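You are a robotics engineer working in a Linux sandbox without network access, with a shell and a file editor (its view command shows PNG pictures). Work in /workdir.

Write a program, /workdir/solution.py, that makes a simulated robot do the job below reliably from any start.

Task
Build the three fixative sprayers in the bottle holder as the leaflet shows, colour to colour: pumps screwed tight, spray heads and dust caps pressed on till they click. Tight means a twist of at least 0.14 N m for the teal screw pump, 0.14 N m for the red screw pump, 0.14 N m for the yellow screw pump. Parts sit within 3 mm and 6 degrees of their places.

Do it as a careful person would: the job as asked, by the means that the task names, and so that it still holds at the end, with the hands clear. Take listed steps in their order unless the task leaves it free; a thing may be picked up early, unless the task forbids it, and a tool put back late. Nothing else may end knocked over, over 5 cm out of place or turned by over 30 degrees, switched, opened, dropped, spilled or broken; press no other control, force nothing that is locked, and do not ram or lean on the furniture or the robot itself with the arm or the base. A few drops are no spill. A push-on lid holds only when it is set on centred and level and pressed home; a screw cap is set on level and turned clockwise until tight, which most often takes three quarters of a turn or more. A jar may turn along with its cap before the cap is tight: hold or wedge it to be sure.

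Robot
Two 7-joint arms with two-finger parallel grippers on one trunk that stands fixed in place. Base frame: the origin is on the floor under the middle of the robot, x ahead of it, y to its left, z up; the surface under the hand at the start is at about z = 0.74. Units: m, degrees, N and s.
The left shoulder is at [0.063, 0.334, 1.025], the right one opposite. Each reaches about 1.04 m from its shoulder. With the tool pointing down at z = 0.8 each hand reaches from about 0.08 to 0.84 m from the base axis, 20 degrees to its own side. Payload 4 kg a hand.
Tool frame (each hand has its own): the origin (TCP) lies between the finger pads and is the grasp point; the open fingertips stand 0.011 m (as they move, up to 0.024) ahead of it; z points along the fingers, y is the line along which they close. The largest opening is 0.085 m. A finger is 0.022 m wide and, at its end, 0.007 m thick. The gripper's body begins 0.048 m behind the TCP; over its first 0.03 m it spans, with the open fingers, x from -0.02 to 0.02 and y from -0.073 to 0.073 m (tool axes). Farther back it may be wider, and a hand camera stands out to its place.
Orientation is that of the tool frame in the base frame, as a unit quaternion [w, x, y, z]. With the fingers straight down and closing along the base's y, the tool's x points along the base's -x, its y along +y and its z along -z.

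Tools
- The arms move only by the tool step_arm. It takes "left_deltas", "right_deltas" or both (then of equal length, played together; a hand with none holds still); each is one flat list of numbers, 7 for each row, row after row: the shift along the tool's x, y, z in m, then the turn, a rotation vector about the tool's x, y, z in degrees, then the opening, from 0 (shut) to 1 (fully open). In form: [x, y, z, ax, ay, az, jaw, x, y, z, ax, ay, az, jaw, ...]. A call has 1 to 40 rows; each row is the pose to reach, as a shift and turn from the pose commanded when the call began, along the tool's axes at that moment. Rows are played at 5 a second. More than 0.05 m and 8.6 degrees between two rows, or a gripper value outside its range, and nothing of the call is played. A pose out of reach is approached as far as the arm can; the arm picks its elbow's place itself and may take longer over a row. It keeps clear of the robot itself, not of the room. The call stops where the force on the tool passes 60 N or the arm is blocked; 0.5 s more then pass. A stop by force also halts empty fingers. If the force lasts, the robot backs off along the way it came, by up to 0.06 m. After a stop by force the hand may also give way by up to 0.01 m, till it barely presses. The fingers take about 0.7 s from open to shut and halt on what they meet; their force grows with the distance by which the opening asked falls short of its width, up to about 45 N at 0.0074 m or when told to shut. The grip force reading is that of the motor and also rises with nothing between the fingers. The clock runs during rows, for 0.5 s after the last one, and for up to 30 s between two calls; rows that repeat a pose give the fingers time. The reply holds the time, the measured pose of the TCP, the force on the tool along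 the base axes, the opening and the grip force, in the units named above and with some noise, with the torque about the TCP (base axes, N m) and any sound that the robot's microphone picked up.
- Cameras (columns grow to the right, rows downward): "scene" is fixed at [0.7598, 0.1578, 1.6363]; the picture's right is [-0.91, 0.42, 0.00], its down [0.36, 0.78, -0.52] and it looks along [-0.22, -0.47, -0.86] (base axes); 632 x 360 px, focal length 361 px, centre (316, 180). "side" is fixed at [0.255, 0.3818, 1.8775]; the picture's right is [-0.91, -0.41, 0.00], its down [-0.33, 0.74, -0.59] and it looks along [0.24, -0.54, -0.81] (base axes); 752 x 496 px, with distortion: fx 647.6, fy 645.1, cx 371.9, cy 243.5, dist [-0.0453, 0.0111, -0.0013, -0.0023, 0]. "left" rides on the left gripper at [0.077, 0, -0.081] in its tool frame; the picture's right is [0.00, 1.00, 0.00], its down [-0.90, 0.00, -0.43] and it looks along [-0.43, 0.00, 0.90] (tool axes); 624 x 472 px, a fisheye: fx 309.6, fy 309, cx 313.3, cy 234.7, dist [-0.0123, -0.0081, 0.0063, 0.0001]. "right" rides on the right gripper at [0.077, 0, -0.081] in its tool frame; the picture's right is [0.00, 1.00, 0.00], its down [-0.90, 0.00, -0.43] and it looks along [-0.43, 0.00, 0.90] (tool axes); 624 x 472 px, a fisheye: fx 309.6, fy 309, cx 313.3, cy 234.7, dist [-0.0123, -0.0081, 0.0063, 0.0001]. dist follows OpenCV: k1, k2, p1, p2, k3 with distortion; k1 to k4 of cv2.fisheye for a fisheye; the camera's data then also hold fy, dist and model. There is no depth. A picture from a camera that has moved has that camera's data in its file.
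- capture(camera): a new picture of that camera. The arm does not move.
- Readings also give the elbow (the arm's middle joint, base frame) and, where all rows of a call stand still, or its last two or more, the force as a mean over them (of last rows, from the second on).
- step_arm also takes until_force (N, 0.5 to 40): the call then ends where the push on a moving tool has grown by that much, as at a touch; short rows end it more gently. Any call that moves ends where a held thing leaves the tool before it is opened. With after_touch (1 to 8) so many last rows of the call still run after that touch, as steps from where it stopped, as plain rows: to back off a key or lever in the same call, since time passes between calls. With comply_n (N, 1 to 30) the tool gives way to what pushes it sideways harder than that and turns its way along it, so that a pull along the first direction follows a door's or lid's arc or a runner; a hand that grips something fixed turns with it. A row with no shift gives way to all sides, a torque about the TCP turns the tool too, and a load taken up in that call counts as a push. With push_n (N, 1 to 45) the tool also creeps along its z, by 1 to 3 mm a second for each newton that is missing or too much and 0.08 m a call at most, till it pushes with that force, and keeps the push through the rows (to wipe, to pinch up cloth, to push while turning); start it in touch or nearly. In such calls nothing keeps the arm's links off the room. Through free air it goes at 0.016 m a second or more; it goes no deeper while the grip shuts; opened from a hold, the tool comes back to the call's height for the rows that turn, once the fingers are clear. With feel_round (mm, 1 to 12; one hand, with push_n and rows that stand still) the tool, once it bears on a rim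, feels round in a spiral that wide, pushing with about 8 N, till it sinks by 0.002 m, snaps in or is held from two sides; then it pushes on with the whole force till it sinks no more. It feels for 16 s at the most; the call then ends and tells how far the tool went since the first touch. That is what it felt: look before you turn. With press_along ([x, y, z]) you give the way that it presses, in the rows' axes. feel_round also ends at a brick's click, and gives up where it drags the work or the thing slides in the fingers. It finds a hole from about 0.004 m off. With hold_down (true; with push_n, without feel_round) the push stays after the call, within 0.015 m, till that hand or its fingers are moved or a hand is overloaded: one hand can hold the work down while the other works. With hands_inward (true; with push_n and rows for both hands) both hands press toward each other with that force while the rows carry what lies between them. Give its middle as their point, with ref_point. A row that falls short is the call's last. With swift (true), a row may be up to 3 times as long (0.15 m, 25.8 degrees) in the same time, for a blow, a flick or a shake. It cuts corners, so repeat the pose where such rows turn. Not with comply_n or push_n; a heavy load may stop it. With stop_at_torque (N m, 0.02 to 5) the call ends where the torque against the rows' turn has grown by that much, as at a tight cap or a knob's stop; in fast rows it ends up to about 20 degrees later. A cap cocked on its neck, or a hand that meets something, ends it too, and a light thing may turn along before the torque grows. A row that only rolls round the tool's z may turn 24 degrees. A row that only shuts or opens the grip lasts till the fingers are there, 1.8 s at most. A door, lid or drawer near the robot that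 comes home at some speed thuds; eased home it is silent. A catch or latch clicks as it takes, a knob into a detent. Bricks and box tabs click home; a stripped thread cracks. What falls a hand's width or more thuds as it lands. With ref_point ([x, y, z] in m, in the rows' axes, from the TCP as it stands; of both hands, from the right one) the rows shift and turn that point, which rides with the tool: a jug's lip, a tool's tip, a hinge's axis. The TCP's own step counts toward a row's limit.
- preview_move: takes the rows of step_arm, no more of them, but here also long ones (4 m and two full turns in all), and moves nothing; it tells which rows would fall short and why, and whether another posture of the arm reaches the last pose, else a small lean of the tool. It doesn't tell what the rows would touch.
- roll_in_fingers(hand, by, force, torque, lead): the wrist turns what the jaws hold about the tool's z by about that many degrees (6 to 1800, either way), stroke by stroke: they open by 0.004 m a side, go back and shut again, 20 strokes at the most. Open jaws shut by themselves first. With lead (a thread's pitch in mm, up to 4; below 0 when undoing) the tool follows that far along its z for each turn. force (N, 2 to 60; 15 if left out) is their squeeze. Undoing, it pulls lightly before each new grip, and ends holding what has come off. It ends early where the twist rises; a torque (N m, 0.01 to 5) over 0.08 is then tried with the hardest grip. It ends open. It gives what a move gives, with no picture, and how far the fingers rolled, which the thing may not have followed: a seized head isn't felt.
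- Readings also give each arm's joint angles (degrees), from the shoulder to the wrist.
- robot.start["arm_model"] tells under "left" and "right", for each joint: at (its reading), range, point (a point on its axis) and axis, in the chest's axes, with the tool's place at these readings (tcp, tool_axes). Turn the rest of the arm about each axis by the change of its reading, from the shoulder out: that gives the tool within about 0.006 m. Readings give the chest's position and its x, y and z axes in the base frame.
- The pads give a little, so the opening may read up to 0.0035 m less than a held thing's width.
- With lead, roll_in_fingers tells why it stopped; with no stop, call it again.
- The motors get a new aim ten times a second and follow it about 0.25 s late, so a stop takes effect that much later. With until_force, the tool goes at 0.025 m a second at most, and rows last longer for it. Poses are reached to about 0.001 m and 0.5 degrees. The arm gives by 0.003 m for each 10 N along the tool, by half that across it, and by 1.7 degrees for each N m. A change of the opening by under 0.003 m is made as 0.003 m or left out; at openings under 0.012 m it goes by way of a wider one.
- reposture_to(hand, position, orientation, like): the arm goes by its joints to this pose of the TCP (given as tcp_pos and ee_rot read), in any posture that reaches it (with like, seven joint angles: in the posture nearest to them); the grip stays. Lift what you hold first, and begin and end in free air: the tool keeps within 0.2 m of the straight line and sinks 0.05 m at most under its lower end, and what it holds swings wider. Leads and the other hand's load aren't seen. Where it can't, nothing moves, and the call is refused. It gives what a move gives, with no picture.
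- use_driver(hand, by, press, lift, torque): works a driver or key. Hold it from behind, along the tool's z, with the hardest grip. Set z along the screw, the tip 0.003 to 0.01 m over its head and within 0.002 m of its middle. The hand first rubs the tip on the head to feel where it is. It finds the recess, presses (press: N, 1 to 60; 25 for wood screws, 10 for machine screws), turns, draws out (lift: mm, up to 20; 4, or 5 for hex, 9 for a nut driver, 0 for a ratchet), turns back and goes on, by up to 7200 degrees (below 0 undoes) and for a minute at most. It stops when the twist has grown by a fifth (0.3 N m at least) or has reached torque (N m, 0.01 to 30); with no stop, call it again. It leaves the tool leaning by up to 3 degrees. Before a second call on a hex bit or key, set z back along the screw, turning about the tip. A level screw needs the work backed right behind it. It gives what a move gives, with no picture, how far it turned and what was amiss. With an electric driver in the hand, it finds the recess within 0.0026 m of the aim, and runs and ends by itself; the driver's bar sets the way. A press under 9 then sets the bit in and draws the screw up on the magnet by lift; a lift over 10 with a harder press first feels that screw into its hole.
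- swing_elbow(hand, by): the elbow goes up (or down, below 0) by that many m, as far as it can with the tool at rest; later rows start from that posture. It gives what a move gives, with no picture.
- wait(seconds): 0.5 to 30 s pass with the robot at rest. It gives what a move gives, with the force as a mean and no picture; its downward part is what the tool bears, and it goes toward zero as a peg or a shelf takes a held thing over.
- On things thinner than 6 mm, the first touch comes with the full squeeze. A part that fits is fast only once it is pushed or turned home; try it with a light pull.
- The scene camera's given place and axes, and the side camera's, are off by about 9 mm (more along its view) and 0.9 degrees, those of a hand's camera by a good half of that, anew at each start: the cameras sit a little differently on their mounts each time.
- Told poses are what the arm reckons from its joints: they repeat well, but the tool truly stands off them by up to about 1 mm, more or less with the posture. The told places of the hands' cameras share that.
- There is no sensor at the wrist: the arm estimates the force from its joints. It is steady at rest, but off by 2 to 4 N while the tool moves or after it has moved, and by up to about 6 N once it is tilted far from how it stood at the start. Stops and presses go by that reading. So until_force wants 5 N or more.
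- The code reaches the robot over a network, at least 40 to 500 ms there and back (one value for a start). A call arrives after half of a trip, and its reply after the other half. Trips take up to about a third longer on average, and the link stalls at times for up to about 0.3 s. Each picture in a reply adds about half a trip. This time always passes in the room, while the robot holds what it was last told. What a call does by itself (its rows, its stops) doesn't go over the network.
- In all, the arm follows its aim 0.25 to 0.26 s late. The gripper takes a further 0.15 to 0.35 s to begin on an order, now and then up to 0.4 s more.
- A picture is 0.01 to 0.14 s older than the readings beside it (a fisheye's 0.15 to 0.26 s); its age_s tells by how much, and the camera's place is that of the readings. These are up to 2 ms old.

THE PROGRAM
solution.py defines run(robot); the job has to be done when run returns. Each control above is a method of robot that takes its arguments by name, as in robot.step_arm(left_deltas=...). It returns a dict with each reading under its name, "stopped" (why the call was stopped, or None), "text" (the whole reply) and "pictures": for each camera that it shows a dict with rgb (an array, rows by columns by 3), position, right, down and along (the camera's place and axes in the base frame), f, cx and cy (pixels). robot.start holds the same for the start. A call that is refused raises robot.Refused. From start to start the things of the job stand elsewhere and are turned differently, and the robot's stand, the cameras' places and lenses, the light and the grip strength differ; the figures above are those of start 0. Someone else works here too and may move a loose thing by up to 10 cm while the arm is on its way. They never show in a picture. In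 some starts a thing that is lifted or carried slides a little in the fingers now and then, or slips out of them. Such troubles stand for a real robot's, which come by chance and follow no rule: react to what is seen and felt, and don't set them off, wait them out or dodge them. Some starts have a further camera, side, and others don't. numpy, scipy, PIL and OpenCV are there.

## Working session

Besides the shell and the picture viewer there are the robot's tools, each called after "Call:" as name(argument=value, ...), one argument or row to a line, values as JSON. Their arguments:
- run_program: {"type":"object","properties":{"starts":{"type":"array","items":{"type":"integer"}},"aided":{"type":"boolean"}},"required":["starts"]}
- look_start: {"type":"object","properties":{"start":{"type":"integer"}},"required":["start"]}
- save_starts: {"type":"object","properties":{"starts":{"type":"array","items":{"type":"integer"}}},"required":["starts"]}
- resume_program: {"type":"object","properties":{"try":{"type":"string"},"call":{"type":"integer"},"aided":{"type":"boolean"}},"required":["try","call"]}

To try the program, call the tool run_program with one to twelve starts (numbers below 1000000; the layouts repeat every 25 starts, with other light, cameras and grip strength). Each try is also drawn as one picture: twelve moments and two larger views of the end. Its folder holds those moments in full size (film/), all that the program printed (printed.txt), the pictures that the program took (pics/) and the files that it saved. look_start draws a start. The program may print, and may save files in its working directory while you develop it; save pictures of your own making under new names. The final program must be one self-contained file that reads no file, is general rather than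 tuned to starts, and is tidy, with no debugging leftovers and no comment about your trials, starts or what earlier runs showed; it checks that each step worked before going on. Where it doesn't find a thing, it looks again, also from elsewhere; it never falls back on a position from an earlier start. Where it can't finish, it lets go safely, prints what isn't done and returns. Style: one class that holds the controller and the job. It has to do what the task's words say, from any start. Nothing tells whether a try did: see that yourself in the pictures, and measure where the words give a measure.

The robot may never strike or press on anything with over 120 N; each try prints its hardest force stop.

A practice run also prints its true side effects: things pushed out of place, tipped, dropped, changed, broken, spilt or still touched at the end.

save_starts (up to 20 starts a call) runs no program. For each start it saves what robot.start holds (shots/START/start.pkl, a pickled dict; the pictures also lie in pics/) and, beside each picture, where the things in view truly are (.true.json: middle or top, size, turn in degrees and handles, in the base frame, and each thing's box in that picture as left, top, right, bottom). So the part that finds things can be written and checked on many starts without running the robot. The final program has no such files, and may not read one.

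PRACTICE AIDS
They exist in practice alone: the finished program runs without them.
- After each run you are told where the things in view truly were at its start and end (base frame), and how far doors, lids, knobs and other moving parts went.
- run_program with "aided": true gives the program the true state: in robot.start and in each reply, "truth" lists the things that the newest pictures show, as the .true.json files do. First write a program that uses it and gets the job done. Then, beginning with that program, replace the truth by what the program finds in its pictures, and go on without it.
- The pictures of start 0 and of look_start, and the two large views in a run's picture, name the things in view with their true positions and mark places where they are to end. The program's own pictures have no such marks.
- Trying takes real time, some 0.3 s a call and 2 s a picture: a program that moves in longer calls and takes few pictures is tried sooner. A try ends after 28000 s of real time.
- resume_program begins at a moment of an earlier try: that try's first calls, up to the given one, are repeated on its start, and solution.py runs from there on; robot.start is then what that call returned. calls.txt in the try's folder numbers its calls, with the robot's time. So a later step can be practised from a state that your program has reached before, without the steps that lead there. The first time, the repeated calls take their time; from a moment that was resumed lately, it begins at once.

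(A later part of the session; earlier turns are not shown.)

```bash
cd /workdir && cat src/f_plan.py
```

```text
    # ------------------------------------------------------------------ planning

    @staticmethod
    def part_spheres(part):
        """Spheres along a part's axis that fill it: centres and radii."""
        heights, radii = np.array([(height, radius) for low, high, radius, _ in part.profile
                                   for height in np.arange(low + min(radius, high - low) / 2, high, 0.008)]).T
        return part.centre + heights[:, None] * part.axes[:, 2], radii

    @staticmethod
    def carried(part, place, turn):
        """A part that is given in a frame, as seen from outside that frame."""
        moved = copy(part)
        moved.centre, moved.axes = place + turn @ part.centre, turn @ part.axes
        return moved

    def in_tool(self, part, place, turn):
        return self.carried(part, -place @ turn, turn.T)

    def lack_of_height(self, places, turns, width):
        """By how much poses have to be raised to keep the fingertips off the table."""
        tips = places[..., 2] + self.finger_reach(width) * turns[..., 2, 2]
        corners = tips - 0.011 * np.abs(turns[..., 2, 0]) - (width / 2 + 0.011) * np.abs(turns[..., 2, 1])
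        return np.maximum(0, self.table + 0.003 - corners)

    def best_pose(self, places, turns, ways, width, solids, merit):
        """The best of several poses at which the hand opens or shuts on a width, or None if none will do.

        `ways` holds, per pose, the shifts from it that the hand has to pass on its way in and out.
        """
        passed, lean = places[:, None] + ways, angle_between(turns[..., 2], -UP)
        angles, slack = self.joints(passed, turns[:, None])
        slack = slack.min(axis=1)
        merit = merit + 2 * ramp(slack, 5, 30) - lean / 60 - np.abs(angles[:, 0, 6]) / 400
        usable = np.flatnonzero((slack > 5) & (lean < 72) & np.isfinite(merit))
        gaps = self.clearance(places[usable], turns[usable], width + 0.007, solids)
        rough = (merit[usable] + 5 * np.sqrt(ramp(gaps, 0, 0.016)))[gaps > 0.001]
        usable, best = usable[gaps > 0.001][np.argsort(-rough)[:25]], None
        for opening, worth in ((max(width + 0.018, 0.02), 1.0), (max(width + 0.007, 0.0125), 0.0)):
            gaps = self.clearance(passed[usable], turns[usable, None], opening, solids).min(axis=1)
            for index, gap, score in zip(usable, gaps, merit[usable] + worth + 5 * np.sqrt(ramp(gaps, 0, 0.016))):
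                if gap > 0.001 and (best is None or score > best.score):
                    best = SimpleNamespace(place=places[index], turn=turns[index], width=width, opening=opening,
                                           score=score, gap=gap)
        return best

    def best_grasp(self, part, tilt, hold):
        """The best way to take a part by a hold, with a given angle between the hand and the part's axis."""
        anchor, width, depth = hold
        spins, across = about(2, np.arange(0, 360, 7.5)), hold in HOLDS[part.kind]
        turns = np.concatenate([part.axes @ spins @ about(int(across), signed) @ DOWN for signed in {tilt, -tilt}])
        turns = turns[turns[:, 2, 2] < -0.3]
        small = part.kind in SMALL
        asides = 0.004 * (np.arange(-3, 4) if small else np.arange(-1, 2))
        turns, aside = np.tile(turns, (len(asides), 1, 1)), np.repeat(asides, len(turns))
        # A small part is taken with the lower corner of leaning fingers.
        along_pad = aside - 0.009 * turns[:, 2, 0] * small
        places = (part.centre + anchor * part.axes[:, 2] - along_pad[:, None] * turns[..., 0]
                  - (self.finger_reach(width) - depth) * turns[..., 2])
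        lack = self.lack_of_height(places, turns, width)
        places, solids = places + lack[:, None] * UP, self.solids(without=[part], near=part.centre)
        ways = -np.linspace(0, self.standoff(part), 5)[:, None] * turns[:, None, :, 2]
        eyes = places + ways[:, -1] + turns @ CAMERA_IN_TOOL
        sight = part.centre + np.linspace(0.15, 1, 12)[:, None] * (eyes[:, None] - part.centre)
        merit = -3.0 * (self.distance(sight, solids, 0.01).min(axis=1) < 0.006)
        merit -= 2 * ramp(angle_between(eyes - part.centre, UP), 35, 65) + 200 * np.abs(aside)
        merit -= 3 * np.abs(turns[:, 2, 1]) + 0.7 * (HOLDS[part.kind].index(hold) ** 0.5 if across else 1)
        for key, missed in self.misses:
            if key == (part.kind, part.colour):
                merit -= 3 * ramp(np.sum(turns * missed, axis=(1, 2)), 2.2, 2.9)
        merit[(lack > (0.5 * depth if across else depth + 0.003)) | (np.abs(along_pad) > 0.0085)] = -np.inf
        solids += [solid for solid in self.solids_of(part) if 2 * solid[2][0] > width + 0.002]
        return self.best_pose(places, turns, ways, width, solids, merit)

    @staticmethod
    def standoff(part):
        """How far back along the fingers the hand waits and looks before it takes a part."""
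        return 0.08 if part.kind == 'bottle' else 0.06

    def best_placing(self, held, width, targets):
        """The best way to bring a part that is held (given in the tool's frame) to one of some poses."""
        placings = []
        for target in targets:
            turns = target.axes @ about(2, np.arange(0, 360, 15)) @ frame_along(held.axes[:, 2]).T
            turns = turns[np.abs(turns[:, 2, 1]) < 0.15]
            places = target.centre - turns @ held.centre
            lack, shares = self.lack_of_height(places, turns, width), np.linspace(0, 1, 4)[:, None]
            ways = np.concatenate([shares * (HOVER[held.kind] * UP + 0 * places[:, None]),
                                   -shares * self.standoff(held) * turns[:, None, :, 2]], axis=1)
            own = [self.parts.get((held.kind, held.colour))]
            own += [self.sprayers.get(held.colour)] * bool(target.centre[2] > self.table + 0.1)
            placing = self.best_pose(places + lack[:, None] * UP, turns, ways, width,
                                     self.solids(without=own, near=target.centre),
                                     np.where(lack > 0.012, -np.inf, -200 * lack))
            if placing:
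                placing.target = target
                placings.append(placing)
        return max(placings, key=lambda placing: placing.score, default=None)

    def rests(self, part):
        """Poses on the open table for a part, in groups: upright, lying, upside down."""
        points = np.dstack([self.grid, np.full(self.grid.shape[:2], self.table + 0.02)])[::5, ::5].reshape(-1, 3)
        points = points[((points[:, :2] > self.region[0]) & (points[:, :2] < self.region[1])).all(axis=1)]
        solids = self.solids(without=[self.parts.get((part.kind, part.colour))])
        reach = np.linalg.norm((points - self.shoulder)[:, :2], axis=1)
        score = self.distance(points, solids, 0.085) - 0.3 * np.maximum(0, np.abs(reach - 0.54) - 0.07)
        score -= 0.05 * np.linalg.norm(points - self.holder.centre, axis=1)
        upright, lying, inverted = [], [], []
        for _ in range(2):
            floor = points[score.argmax()] - 0.02 * UP
            score[np.linalg.norm(points - floor, axis=1) < 0.1] = -np.inf
            inward = unit((self.shoulder - floor) * [1, 1, 0])
            for axis in about(2, [-90, -45, 0, 45, 90]) @ inward:
                lying.append(self.part(part.kind, part.colour, floor + HOLDS[part.kind][0][1] / 2 * UP, axis))
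            if part.kind != 'pump':
                upright.append(self.part(part.kind, part.colour, floor - part.profile[0][0] * UP, UP))
            if part.kind in SMALL:
                inverted.append(self.part(part.kind, part.colour, floor + part.profile[-1][1] * UP, -UP))
        return [[rest for rest in group if self.distance(self.part_spheres(rest)[0], solids).min() > 0.03]
                for group in (upright, lying, inverted)]

    def plan(self, part, to_sprayer=True):
        """A grasp that takes a part straight into its sprayer; failing that, one that gives it a better rest."""
        kind, grasps, options = part.kind, {}, []
        upright = part.axes[2, 2] > 0.99
        fitting = [(tilt, HOLDS[kind][:1]) for tilt in (FITTING_TILTS[kind] if upright else LEANING_TILTS)]
        any_way = [(tilt, HOLDS[kind]) for tilt in TILTS] + [(90, END_TO_END.get(kind, ()))]
        stages = [(fitting, [self.seat(kind, part.colour)] if to_sprayer else [])]
        stages += [(any_way, targets) for targets in self.rests(part)]
        for stage, (choices, targets) in enumerate(stages):
            for tilt, holds in choices if targets else ():
                for hold in holds:
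                    if (tilt, hold) not in grasps:
                        grasps[tilt, hold] = self.best_grasp(part, tilt, hold)
                grasp = max(filter(None, (grasps[tilt, hold] for hold in holds)), key=lambda g: g.score, default=None)
                placing = grasp and self.best_placing(self.in_tool(part, grasp.place, grasp.turn), grasp.width, targets)
                if placing:
                    options.append((grasp.score + 0.3 * placing.score - 3 * stage, stage == 0, grasp))
            if any(grasp.gap > 0.005 for *_, grasp in options):
                break
        if not options:
            return None
        _, direct, grasp = max(options, key=lambda option: option[0])
        grasp.direct = direct
        return grasp
```

```bash
cd /workdir && cat src/g_job.py src/z_run.py
```

```text
    # ------------------------------------------------------------------ looking round

    def look_from(self, place, turn):
        """A list with the picture from a pose; empty if the hand cannot go there."""
        pose = self.within_reach(place, turn, 0.0)
        roomy = self.clearance(*pose, FULL_OPENING, self.solids(), self.held) > 0.03
        self.opening = self.opening if self.held else FULL_OPENING
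        return [self.look()] if roomy and self.joints(*pose)[1] > 5 and self.travel(*pose) else []

    def look_at(self, target, distance, yaw, tilt):
        turn = about(2, yaw) @ about(1, -tilt) @ DOWN
        return self.look_from(target - turn @ (CAMERA_IN_TOOL + distance * CAMERA_AIM), turn)

    def survey(self, shift=(0.0, 0.0, 0.0)):
        return [view for x, y, yaw, tilt in SURVEY
                for view in self.look_from(np.array([x, y, self.table + 0.28]) + shift,
                                           about(2, yaw) @ about(1, -tilt) @ DOWN)]

    def explore(self):
        """Finds the holder, calibrates the camera on it, and then finds everything else."""
        views = self.survey()
        self.holder = self.find_holder(views)
        if self.holder is None:
            views += self.survey((-0.05, 0.1, 0.0))
            self.holder = self.find_holder(views)
        if self.holder is None:
            raise RuntimeError('the bottle holder was not found')
        for yaw, tilt in ((270, 20), (180, -25), (90, 20), (90, -35)):
            views += self.look_at(self.holder.centre, 0.3, yaw, tilt)
        self.calibrate(views)
        self.wall, self.stand, self.leaflet = self.find_wall(views), self.find_stand(views), self.find_leaflet(views)
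        self.find_clutter(views)
        self.find_parts(views, PARTS)
        self.lost_at = {key: self.holder.centre for key in PARTS if key not in self.parts}
        places = np.array([thing.centre[:2] for thing in (self.holder, *self.parts.values())])
        self.region = places.min(axis=0) - 0.01, places.max(axis=0) + 0.01

    def close_view(self, part, heading):
        """A list with a near picture of a part, looking about along a heading; empty if none can be had."""
        solids = self.solids(without=[part])
        for distance, tilt, aside in product((0.18, 0.25), (28, 15, 0, -20), (0, 25, -25)):
            aim = about(2, heading + aside) @ about(1, -tilt) @ DOWN @ CAMERA_AIM
            if self.distance(part.centre - np.linspace(0.02, distance, 20)[:, None] * aim, solids).min() > 0.006:
                views = self.look_at(part.centre, distance, heading + aside, tilt)
                if views:
                    return views
        return []

    def examine(self, key):
        """Checks a loose part from close by, and which way round it is. False if it is not there."""
        part = self.parts[key]
        standing = abs(part.axes[2, 2]) > 0.99
        heading = 90 if standing else np.degrees(np.arctan2(part.axes[1, 2], part.axes[0, 2]))
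        views = [view for turn in (0, 90, 180) for view in self.close_view(part, heading + turn)]
        seen = views and self.guess_part(*key, part.centre, views, part.kind != 'bottle' or not standing)
        if not seen or seen.match < 0.8 * LEAST_MATCH[part.kind]:
            self.refuted.append(self.parts.pop(key))
            return False
        if part.kind in SMALL and self.hollowness(seen, 1, views) > self.hollowness(seen, -1, views):
            seen.axes = frame_along(-seen.axes[:, 2])
        self.parts[key] = seen
        del self.lost_at[key]
        return True

    def spot(self, key, views):
        """Looks in pictures for all parts that are missing or have moved. True if a certain one is found."""
        for other, part in self.parts.items():
            near = self.views_of(part.centre, views, 4)
            if near and np.linalg.norm(near[0].origin - part.centre) < 0.36 and self.match(part, near) < 0.35:
                self.lost_at[other] = part.centre
        for _ in range(3):
            doubtful = {other: part for other, part in self.parts.items() if other in self.lost_at}
            self.find_parts(views, [other for other in PARTS if not self.on_sprayer(*other)
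                                    and (other in doubtful or other not in self.parts)], toppled=True)
            self.parts = {**doubtful, **self.parts}
            if key not in self.parts or self.examine(key):
                break
        return key in self.parts

    def search(self, key):
        """Looks for a part that is not where it was: round that place first, then over the whole table."""
        near, views = np.array([*self.lost_at[key][:2], self.table + 0.02]), []
        for yaw, tilt in ((90, 5), (180, -20), (270, 5), (135, 25), (225, 25)):
            views += self.look_at(near, 0.3, yaw, tilt)
        if views and self.spot(key, views):
            return True
        if np.linalg.norm((near - self.seat(*key).centre)[:2]) < 0.04:
            self.inspect(*key)
        for shift in ((0.0, 0.0, 0.0), (-0.16, -0.12, -0.03)):
            if not self.on_sprayer(*key):
                views += self.survey(shift)
                if views and self.spot(key, views):
                    return True
                self.lost_at.update({other: part.centre for other, part in self.parts.items() if other[1] == key[1]})
        return False

    def locate(self, key):
        """Makes sure of a loose part's place. False if it is not found."""
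        return (key in self.parts and (key not in self.lost_at or self.examine(key))) or self.search(key)

    def lose(self, key, place):
        """Forgets where a part is, and notes where to look for it."""
        self.parts.pop(key, None)
        self.lost_at[key] = place

    # ------------------------------------------------------------------ taking and putting down

    def confirm(self, part, view):
        """A loose part's pose from a fresh picture, or None if it is no longer there."""
        seen = copy(part)
        sway = (0.01, 0.01, 0.01) if abs(part.axes[2, 2]) > 0.99 else (2, 2, 6)
        self.fit(seen, [view], (0.004, 0.004, 0.0003, *sway), reaches=(12, 6, 3, 2))
        return seen if seen.match > 0.8 * LEAST_MATCH[part.kind] else None

    def take(self, key, grasp):
        """Goes to a part, checks its place, grips it and lifts it. True if it is in the hand."""
        part = self.parts[key]
        self.opening = grasp.opening
        if not self.travel(grasp.place - self.standoff(part) * grasp.turn[:, 2], grasp.turn):
            self.misses.append((key, grasp.turn))
            return False
        seen = self.confirm(part, self.look())
        if seen is None:
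            self.refuted.append(part)
            self.lose(key, part.centre)
            return False
        self.parts[key], change = seen, seen.axes @ part.axes.T
        place, turn = seen.centre + change @ (grasp.place - part.centre), change @ grasp.turn
        if np.linalg.norm(place - grasp.place) > max(0.003, 0.5 * grasp.gap):
            return False
        if self.ease_to(place, turn):
            self.grip(grasp.width - (0.0055 if grasp.width > 0.03 else 0.008))
            if abs(self.width() - grasp.width) < 0.0025:
                self.held = self.in_tool(seen, *self.pose())
                self.held.centre[1], self.held.width = 0.0, self.width()
                axis = self.held.axes[:, 2]
                self.held.axes = frame_along(unit(axis * ([1, 0, 1] if abs(axis[1]) < 0.7 else [0, 1, 0])))
                self.lose(key, seen.centre)
                self.move(self.pose()[0] + 0.006 * UP, stride=0.003)
                self.back_away()
                return self.still_held()
            self.grip(grasp.opening)
        self.move(place - self.standoff(part) * turn[:, 2], turn)
        self.misses.append((key, turn))
        self.lose(key, seen.centre)
        return False

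    def still_held(self):
        """Whether the part is still between the fingers; if not, it is noted as lost below the hand."""
        if self.held and ('left the tool' in self.state['text'] or abs(self.width() - self.held.width) > 0.003):
            self.lose((self.held.kind, self.held.colour), self.pose()[0])
            self.held = None
        return self.held is not None

    def measure_hold(self, view):
        """Checks how the held part sits in the fingers, and hides it in the picture. False if that is unsure."""
        place, turn = self.pose()
        seen, close = self.carried(self.held, place, turn), copy(view)
        close.free = view.lit
        seen.profile = [(*piece[:3], PALE if piece[3] == WHITE else OWN) for piece in seen.profile]
        self.fit(seen, [close], SLIDES[seen.kind], turn, reaches=(14, 8, 4, 2))
        centres, radii = self.part_spheres(seen)
        self.cover(view, centres, 1.3 * radii + 0.001)
        seen = self.in_tool(seen, place, turn)
        shift = np.linalg.norm(seen.centre - self.held.centre)
        if seen.match < 0.75 * LEAST_MATCH[seen.kind] or (seen.kind in SMALL and shift > 0.003):
            return False
        self.held.centre, self.held.axes = seen.centre, seen.axes
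        return True

    def pose_for(self, target, turn):
        """The pose nearest to a turn of the hand that has the held part at a target."""
        axis, wanted = turn @ self.held.axes[:, 2], target.axes[:, 2]
        turn = Rotation.from_rotvec(unit(np.cross(axis, wanted)) * angle_between(axis, wanted),
                                    degrees=True).as_matrix() @ turn
        return target.centre - turn @ self.held.centre, turn

    def release(self, opening):
        """Opens the fingers and draws them back along their own line."""
        standoff, self.held = self.standoff(self.held), None
        self.grip(opening)
        place, turn = self.pose()
        self.move(place - standoff * turn[:, 2], stride=0.012)

    def put_down(self):
        """Lays the held part on the open table."""
        key = self.held.kind, self.held.colour
        for targets in self.rests(self.held):
            placing = self.best_placing(self.held, self.held.width, targets)
            if placing and self.travel(placing.place + 0.05 * UP, placing.turn):
                self.move(placing.place - 0.003 * UP, placing.turn, stride=0.005, until_force=6)
                if self.still_held():
                    self.parts[key], self.lost_at[key] = placing.target, placing.target.centre
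                    self.release(placing.opening)
            if not self.still_held():
                return
        self.let_go()

    def let_go(self):
        """Lowers the held part onto whatever is below it, and only then opens the fingers."""
        key, (place, turn) = (self.held.kind, self.held.colour), self.pose()
        self.move(np.array([*place[:2], self.table + 0.02]), turn, stride=0.005, until_force=6)
        self.lose(key, self.pose()[0])
        self.release(self.held.width + 0.012)

    def make_room(self, part):
        """Carries the nearest loose neighbour of a part that cannot be gripped to the open table."""
        gaps = {key: self.distance(self.part_spheres(other)[0], self.solids_of(part)).min()
                for key, other in self.parts.items() if other is not part}
        for key in sorted(gaps, key=gaps.get):
            grasp = gaps[key] < 0.08 and self.plan(self.parts[key], to_sprayer=False)
            if grasp:
                if self.take(key, grasp):
                    self.put_down()
                return
        self.lose((part.kind, part.colour), part.centre)

    # ------------------------------------------------------------------ building

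    def see_sprayer(self, views, kind, colour):
        """Fits a sprayer, built up to a part of the given kind, to pictures."""
        spread = (0.0015, 0.0015, 0.0002, 0.01, 0.01, 0.01)
        return self.fit(self.sprayer(kind, colour), views, spread, reaches=(8, 4, 2))

    def see_top(self, views, kind, colour):
        """Fits a part that sits on its sprayer, home or a little higher, to pictures."""
        tops = [self.seat(kind, colour, raised) for raised in (0.0, 0.003, 0.006)]
        for top in tops:
            top.profile = [piece for piece in top.profile if piece[1] > 0]
            self.fit(top, views, (0.0007, 0.0007, 0.002, 0.01, 0.01, 0.01), reaches=(5, 3, 2))
        return max(tops, key=lambda top: top.match)

    def on_sprayer(self, kind, colour):
        return colour in self.sprayers and ORDER.index(self.sprayers[colour].kind) >= ORDER.index(kind)

    def inspect(self, kind, colour):
        """Looks at a sprayer from the side and notes whether a part is on it. True if that part is home."""
        views, top, home = [], None, self.seat(kind, colour).centre
        for yaw in (300, 60, 270, 90):
            if top is None or (top.match < 0.5 and len(views) < 2):
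                views += self.look_at(np.array([*home[:2], self.table + 0.13]), 0.2, yaw, 32)
                if views:
                    self.sprayers[colour] = self.see_sprayer(views, 'bottle', colour)
                    top = self.see_top(views, kind, colour)
        if top is None:
            return False
        if top.match > 0.35:
            self.sprayers[colour] = self.sprayer(kind, colour, max(0.0, top.centre[2] - home[2]))
            return top.centre[2] < home[2] + 0.002
        self.lost_at[kind, colour] = home
        if kind == 'bottle':
            del self.sprayers[colour]
        else:
            self.sprayers[colour] = self.sprayer(ORDER[ORDER.index(kind) - 1], colour)
        return False

    def lower_in(self, place, turn, above):
        """Lowers a bottle or a pump onto its seat. Where it meets a rim, it tries again a little aside."""
        ahead, across = unit(np.cross(turn[:, 1], UP)), unit(turn[:, 1] * [1, 1, 0])

        def lower(start, end):
            self.move(start, turn)
            self.move(end - 0.008 * UP, turn, stride=0.005, until_force=6)
            return self.pose()[0][2] - place[2] if self.still_held() else 0.0

        short = lower(above, place)
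        for aside in (0.007 * ahead, -0.007 * ahead):
            if short > 0.03:
                self.move(np.array([*self.pose()[0][:2], above[2]]), turn)
                short = lower(above + aside, place)
        for aside in 0.002 * np.array([ahead, -ahead, across, -across, 1.8 * ahead, -1.8 * ahead]):
            if 0.0035 < short < 0.03:
                short = lower(place + aside + (short + 0.004) * UP, place + aside)
        return self.still_held() and short < 0.0035

    def press_on(self, place, turn, above):
        """Presses a head or a cap on, as hard as the fingers can hold it. False if it is stopped too high."""
        self.move(above, turn)
        self.clicked = False
        if not self.ease_to(place + 0.003 * UP, turn, 6):
            return False
        self.bear_down(28, until_click=True, lowest=place[2] - TOUCH[self.held.kind] - 0.003)
        self.ease_off()
        return self.still_held()

    def insert(self):
        """Brings the held part into its sprayer and lets go of it there. True if it got there."""
        kind, colour = self.held.kind, self.held.colour
        placing = self.best_placing(self.held, self.held.width, [self.seat(kind, colour)])
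        if placing is None or not self.travel(placing.place + HOVER[kind] * UP, placing.turn):
            return False
        view = self.look()
        if not self.measure_hold(view):
            return False
        if kind != 'bottle':
            below = self.see_sprayer([view], self.sprayers[colour].kind, colour)
            if below.match > 0.4:
                self.sprayers[colour] = below
        place, turn = self.pose_for(self.seat(kind, colour, TOUCH[kind]), placing.turn)
        above = place + (HOVER[kind] - 0.018) * UP
        if not (self.lower_in if kind in ('bottle', 'pump') else self.press_on)(place, turn, above):
            self.move(above + 0.015 * UP, turn, stride=0.01)
            return False
        self.sprayers[colour] = self.sprayer(kind, colour, TOUCH[kind])
        self.release(placing.opening)
        return True

    def stroke(self, force, wedge):
        """Turns the gripped pump by one stroke, pressed down and wedged aside.

        Gives the twist that it took, and the height of the hand at the end.
        """
        twists, aside = [], wedge * self.holder.axes[:, 0]
        self.bear_down(force)
        if wedge:
            place, turn = self.pose()
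            self.step([self.rows_to(place + aside, turn)] * 2)
            self.strain.ahead += aside
        pieces, per_row = (6, 8) if force > RUN_DOWN_PUSH else (2, 24)
        for _ in range(pieces):
            before = self.twist()
            if not self.roll(STROKE / pieces, per_row, push_n=force, stop_at_torque=MOST_TWIST):
                twists = [before + MOST_TWIST] if 'torque' in self.state['stopped'] else [-np.inf]
                break
            twists.append(self.twist())
        height = self.pose()[0][2]
        self.ease_off()
        return np.mean(twists[-4:]), height

    def grip_step(self, place, turn):
        """Shuts the fingers on the step of a pump, a little lower or higher if they miss it. True if they have it."""
        for _ in range(4):
            self.ease_to(place, turn)
            self.grip(STEP_WIDTH - 0.008)
            error = self.width() - STEP_WIDTH
            if abs(error) < 0.003:
                return True
            self.grip(STEP_WIDTH + 0.016)
            place = place + np.copysign(0.0025, error) * UP
        return False

    def screw(self, colour):
        """Runs a pump down its thread and tightens it. Pressing on it keeps the bottle from turning along."""
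        home = self.seat('bottle', colour).centre
        home[2] = self.seat('pump', colour).centre[2] + COLLAR_TOP + self.finger_reach(STEP_WIDTH)
        wound = about(2, STROKE / 2 - self.joints(home, about(2, 180) @ DOWN)[0][6] + 180) @ DOWN
        self.opening, raised, idle, tight = STEP_WIDTH + 0.016, self.sprayers[colour].raised, [], False
        above = home + 0.04 * UP, wound
        if not self.travel(*above) or (self.wrist_flipped() and not self.go_by_joints(*above)) or self.wrist_flipped():
            return False
        strokes = [(RUN_DOWN_PUSH, 0.0)] * 6 + [(TIGHTENING_PUSH, wedge) for wedge in (0.0, -0.003, 0.003, -0.004)]
        while strokes and not tight and self.grip_step(home + (raised + 0.0005) * UP, wound):
            force, wedge = strokes.pop(0)
            idle.append(self.twist())
            twist, height = self.stroke(force, wedge)
            sunk, raised = home[2] + raised - height, height - home[2]
            self.grip(STEP_WIDTH + 0.016)
            idle.append(self.twist())
            tight = force == TIGHTENING_PUSH and twist - np.mean(idle) > TIGHT + TWIST_DOUBT and raised < 0.0025
            if len(strokes) <= 6 and sunk < 0.001:
                strokes = strokes[-4:]
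            if not tight:
                self.move(home + (raised + 0.006) * UP)
                self.unwind(wound)
                idle.append(self.twist())
        self.move(home + 0.05 * UP)
        return tight

    def unwind(self, wound):
        """Rolls the open hand back, against the clock, to a turn."""
        change = wound.T @ self.pose()[1]
        angle = (np.degrees(np.arctan2(change[1, 0], change[0, 0])) + 20) % 360 - 20
        self.roll(-angle / 2)
        self.roll(-angle / 2)

    def press_from_above(self, kind, colour):
        """Presses a head or a cap home with the shut fingertips. True if it clicked or was home already."""
        seat = self.seat(kind, colour)
        home = seat.centre + (seat.profile[-1][1] + self.finger_reach(0.0)) * UP
        turn, self.opening, self.clicked = about(2, 180) @ DOWN, 0.0, False
        if not self.travel(home + 0.04 * UP, turn):
            return False
        self.move(home + (TOUCH[kind] + 0.004) * UP, turn, stride=0.005, until_force=6)
        self.bear_down(53, until_click=True, lowest=home[2] - 0.004)
        self.ease_off()
        self.move(home + 0.04 * UP, turn)
        return self.clicked or self.strain.force > 50

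    def fetch(self, key):
        """Finds a part and takes it to its sprayer, or else to a place where it is easier to grip."""
        if not self.locate(key):
            return
        grasp = self.plan(self.parts[key])
        if grasp is None:
            self.make_room(self.parts[key])
        elif self.take(key, grasp) and not (grasp.direct and self.insert()) and self.still_held():
            self.put_down()

    def fit_part(self, kind, colour):
        """One try at getting a part into its sprayer. True when it is home and fast."""
        if self.still_held():
            self.put_down()
        self.clicked = False
        if not self.on_sprayer(kind, colour):
            self.fetch((kind, colour))
        if not self.on_sprayer(kind, colour):
            return False
        if self.inspect(kind, colour) and (kind == 'bottle' or (kind != 'pump' and self.clicked)):
            return True
        if kind == 'bottle' or not self.on_sprayer(kind, colour):
            return False
        fast = self.screw(colour) if kind == 'pump' else self.press_from_above(kind, colour)
        return self.inspect(kind, colour) and fast

    def attempt(self, action, *arguments):
        """Gives an action's result; False, with a note of the reason, if it could not be carried out."""
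        try:
            return action(*arguments)
        except (RuntimeError, ValueError, self.robot.Refused) as error:
            print('Stopped:', error)
            return False

    def build(self):
        """Follows the leaflet: all bottles, then the pumps, the spray heads and the dust caps."""
        self.park_other_arm()
        self.explore()
        for step, kind in enumerate(ORDER):
            for _, colour in product(range(ROUNDS), range(3)):
                due = (kind, colour) not in self.done and (step == 0 or (ORDER[step - 1], colour) in self.done)
                if due and any(self.attempt(self.fit_part, kind, colour) for _ in range(TRIES)):
                    self.done.add((kind, colour))

    def finish(self):
        """Empties the hand and takes it clear of the work."""
        if self.still_held():
            self.let_go()
        self.opening = FULL_OPENING
        self.travel(self.shoulder + [0.42, 0.0, 0.03], about(2, 180) @ DOWN)

    def run(self):
        self.attempt(self.build)
        self.attempt(self.finish)
        missing = [f'{COLOURS[colour]} {kind}' for kind, colour in PARTS if (kind, colour) not in self.done]
        print('Not done: ' + ', '.join(missing) if missing else 'All three sprayers are built.')


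def run(robot):
    SprayerBuilder(robot).run()
```

```bash
cd /workdir && ls runs/027_start113 runs/027_start113/film | head -50; cat pv.py; python3 pv.py 027_start113 21 22 23 24; grep -n "" runs/027_start113/printed.txt | head -40 | cut -c1-250
```

```text
runs/027_start113:
calls.txt
dev.txt
film
film.png
pics
pics.pkl
printed.txt
solution.py

runs/027_start113/film:
00_0s.png
01_42s.png
02_86s.png
03_129s.png
04_188s.png
05_277s.png
06_351s.png
07_488s.png
08_675s.png
09_841s.png
10_982s.png
11_1148s.png
"""pv.py run idx... : montage of pictures with held outline"""
from off import *
def load(run):
    P=pickle.load(open(f'runs/{run}/pics.pkl','rb'))
    for p in P: p['rgb']=cv2.imdecode(p['rgb'],1)
    b=SprayerBuilder(Fake(int(run.split('start')[-1]))); mkview(b,P[0]); b.mount=P[-1]['mount']
    return b,P
def pose(p): r=p['read']; return np.array(r['right_tcp_pos']),q2R(r['right_ee_rot'])
if __name__=='__main__':
    b,P=load(sys.argv[1]); ims=[]
    for i in sys.argv[2:]:
        p=P[int(i)]; v=mkview(b,p); im=draw(b,v,[b.carried(p['held'],*pose(p))] if p['held'] else [],1); cv2.putText(im,i,(5,20),0,.7,(255,255,255)); ims.append(im)
    save('m1.png',M(ims,min(3,len(ims))))
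1:All three sprayers are built.
2:calls 566 pics 69 clock 1148.0 real 1318 done 12
```

View /workdir/m1.png

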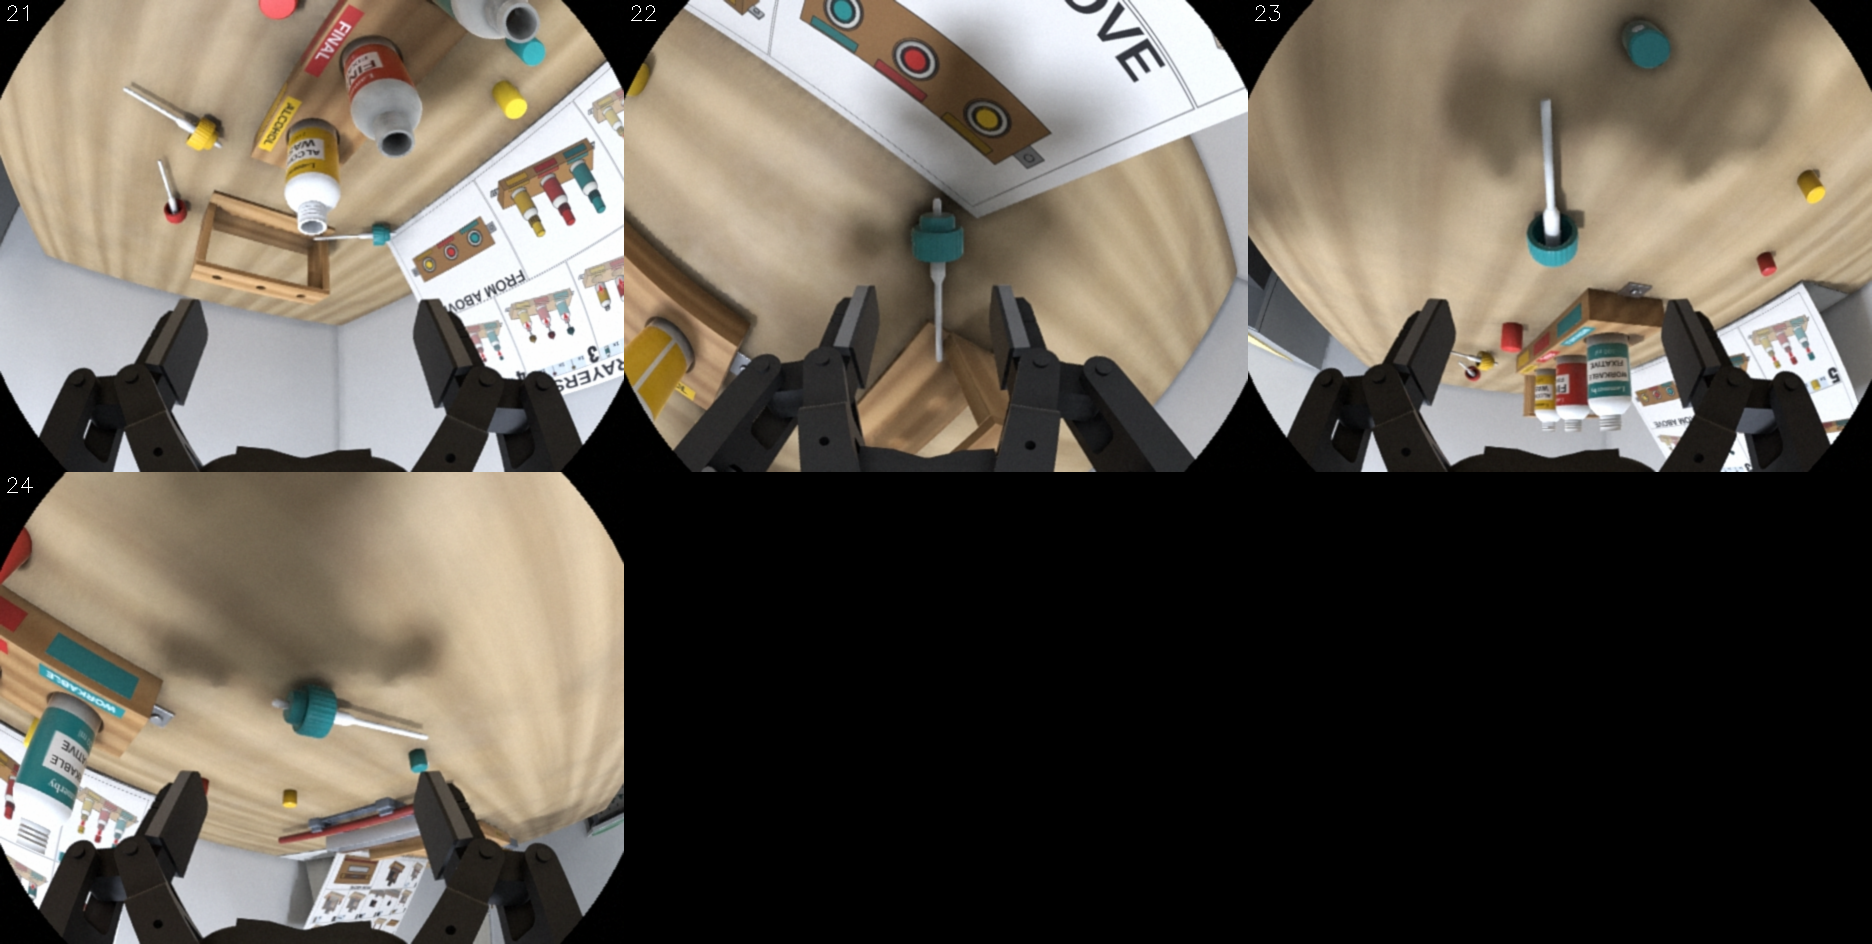

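```bash
cd /workdir && python3 -c "
import cv2,glob,numpy as np
fs=sorted(glob.glob('runs/027_start113/film/*.png'))
ims=[cv2.imread(f) for f in fs]
print(ims[0].shape)
sel=[ims[i] for i in (0,3,4,5,6,7)]
sel=[cv2.resize(i,None,fx=900/i.shape[1],fy=900/i.shape[1]) for i in sel]
cv2.imwrite('m2.png',np.vstack([np.hstack(sel[i:i+2]) for i in (0,2,4)]))
"; grep -n -i "stand" runs/027_start113/dev.txt | head; grep -n "stand" runs/027_start113/calls.txt | head -3; sed -n 1,30p runs/027_start113/dev.txt | cut -c1-200
```

```text
(400, 640, 3)
#1 step 12  3.0 [0.4002, 0.3606, 1.07] F [0.2, -0.4, -2.0] Tz 0.08 w 0.0851 q [13, 4, 20, 98, -1, 78, 134]  
>explore
  #2 step 16  6.8 [0.5799, -0.5998, 1.0198] F [-0.2, -1.4, 0.3] Tz -0.05 w 0.0851 q [-22, 40, 12, 53, -8, 87, -58]  
  #3 PIC 0
  #4 step 11  9.8 [0.5805, -0.3502, 1.0212] F [0.3, -0.9, -0.6] Tz -0.17 w 0.0851 q [4, 30, 11, 71, -6, 80, -83]  
  #5 PIC 1
  #6 step 11  12.7 [0.5795, -0.1, 1.0203] F [1.0, -1.1, -1.5] Tz -0.08 w 0.0851 q [27, 37, 7, 58, -5, 84, -111]  
  #7 PIC 2
  #8 step 17  16.8 [0.5997, -0.0499, 1.0198] F [-1.4, -0.4, 1.1] Tz -0.01 w 0.0851 q [26, 34, -9, 67, 14, 67, -38]  
  #9 PIC 3
  #10 step 12  20.0 [0.6001, -0.3304, 1.02] F [1.7, -0.4, -0.6] Tz -0.1 w 0.0851 q [-6, 34, -11, 66, 6, 81, -4]  
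  #11 PIC 4
  #12 step 11  22.9 [0.6007, -0.6001, 1.0197] F [1.1, -0.4, 0.4] Tz -0.02 w 0.0851 q [-36, 33, -11, 68, -1, 66, 28]  
  #13 PIC 5
  #14 step 17  27.1 [0.5798, -0.5494, 1.0201] F [0.6, -1.7, -0.2] Tz -0.05 w 0.0851 q [-35, 40, -27, 58, 17, 86, 102]  
  #15 PIC 6
  #16 step 11  30.0 [0.5804, -0.2799, 1.0204] F [0.7, 0.2, 2.0] Tz -0.1 w 0.0851 q [-11, 34, -30, 69, 16, 81, 72]  
  #17 PIC 7
  #18 step 11  32.9 [0.5584, -0.0203, 1.0196] F [0.8, -1.5, -0.9] Tz -0.14 w 0.0851 q [21, 43, -28, 52, 19, 89, 48]  
  #19 PIC 8
  #20 step 10  37.3 [0.6482, -0.2255, 0.9294] F [-0.6, -2.2, -1.5] Tz -0.17 w 0.0851 q [12, 51, -20, 54, 33, 87, 60]  
  #21 PIC 9
  #22 step 18  41.6 [0.6148, -0.3383, 0.965] F [1.4, -0.6, 0.3] Tz -0.03 w 0.0851 q [-8, 23, -10, 100, 7, 32, -5]  
  #23 PIC 10
  #24 step 18  46.0 [0.6479, -0.4528, 0.9298] F [0.9, -0.8, 0.4] Tz -0.12 w 0.0851 q [-19, 51, 5, 53, -22, 86, -64]  
  #25 PIC 11
  #26 step 15  49.7 [0.6479, -0.2721, 0.9559] F [0.1, -2.4, -1.9] Tz 0.0 w 0.0851 q [32, 52, 26, 54, 14, 86, -106]  
  #27 PIC 12
  >find_parts [13] (('bottle', 0), ('bottle', 1), ('bottle', 2), ('pump', 0), ('pump', 1), ('pump', 2), ('head', 0), ('head', 1), ('head', 2), ('cap', 0), ('cap', 1), ('cap', 2))
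  <find_parts None 
```

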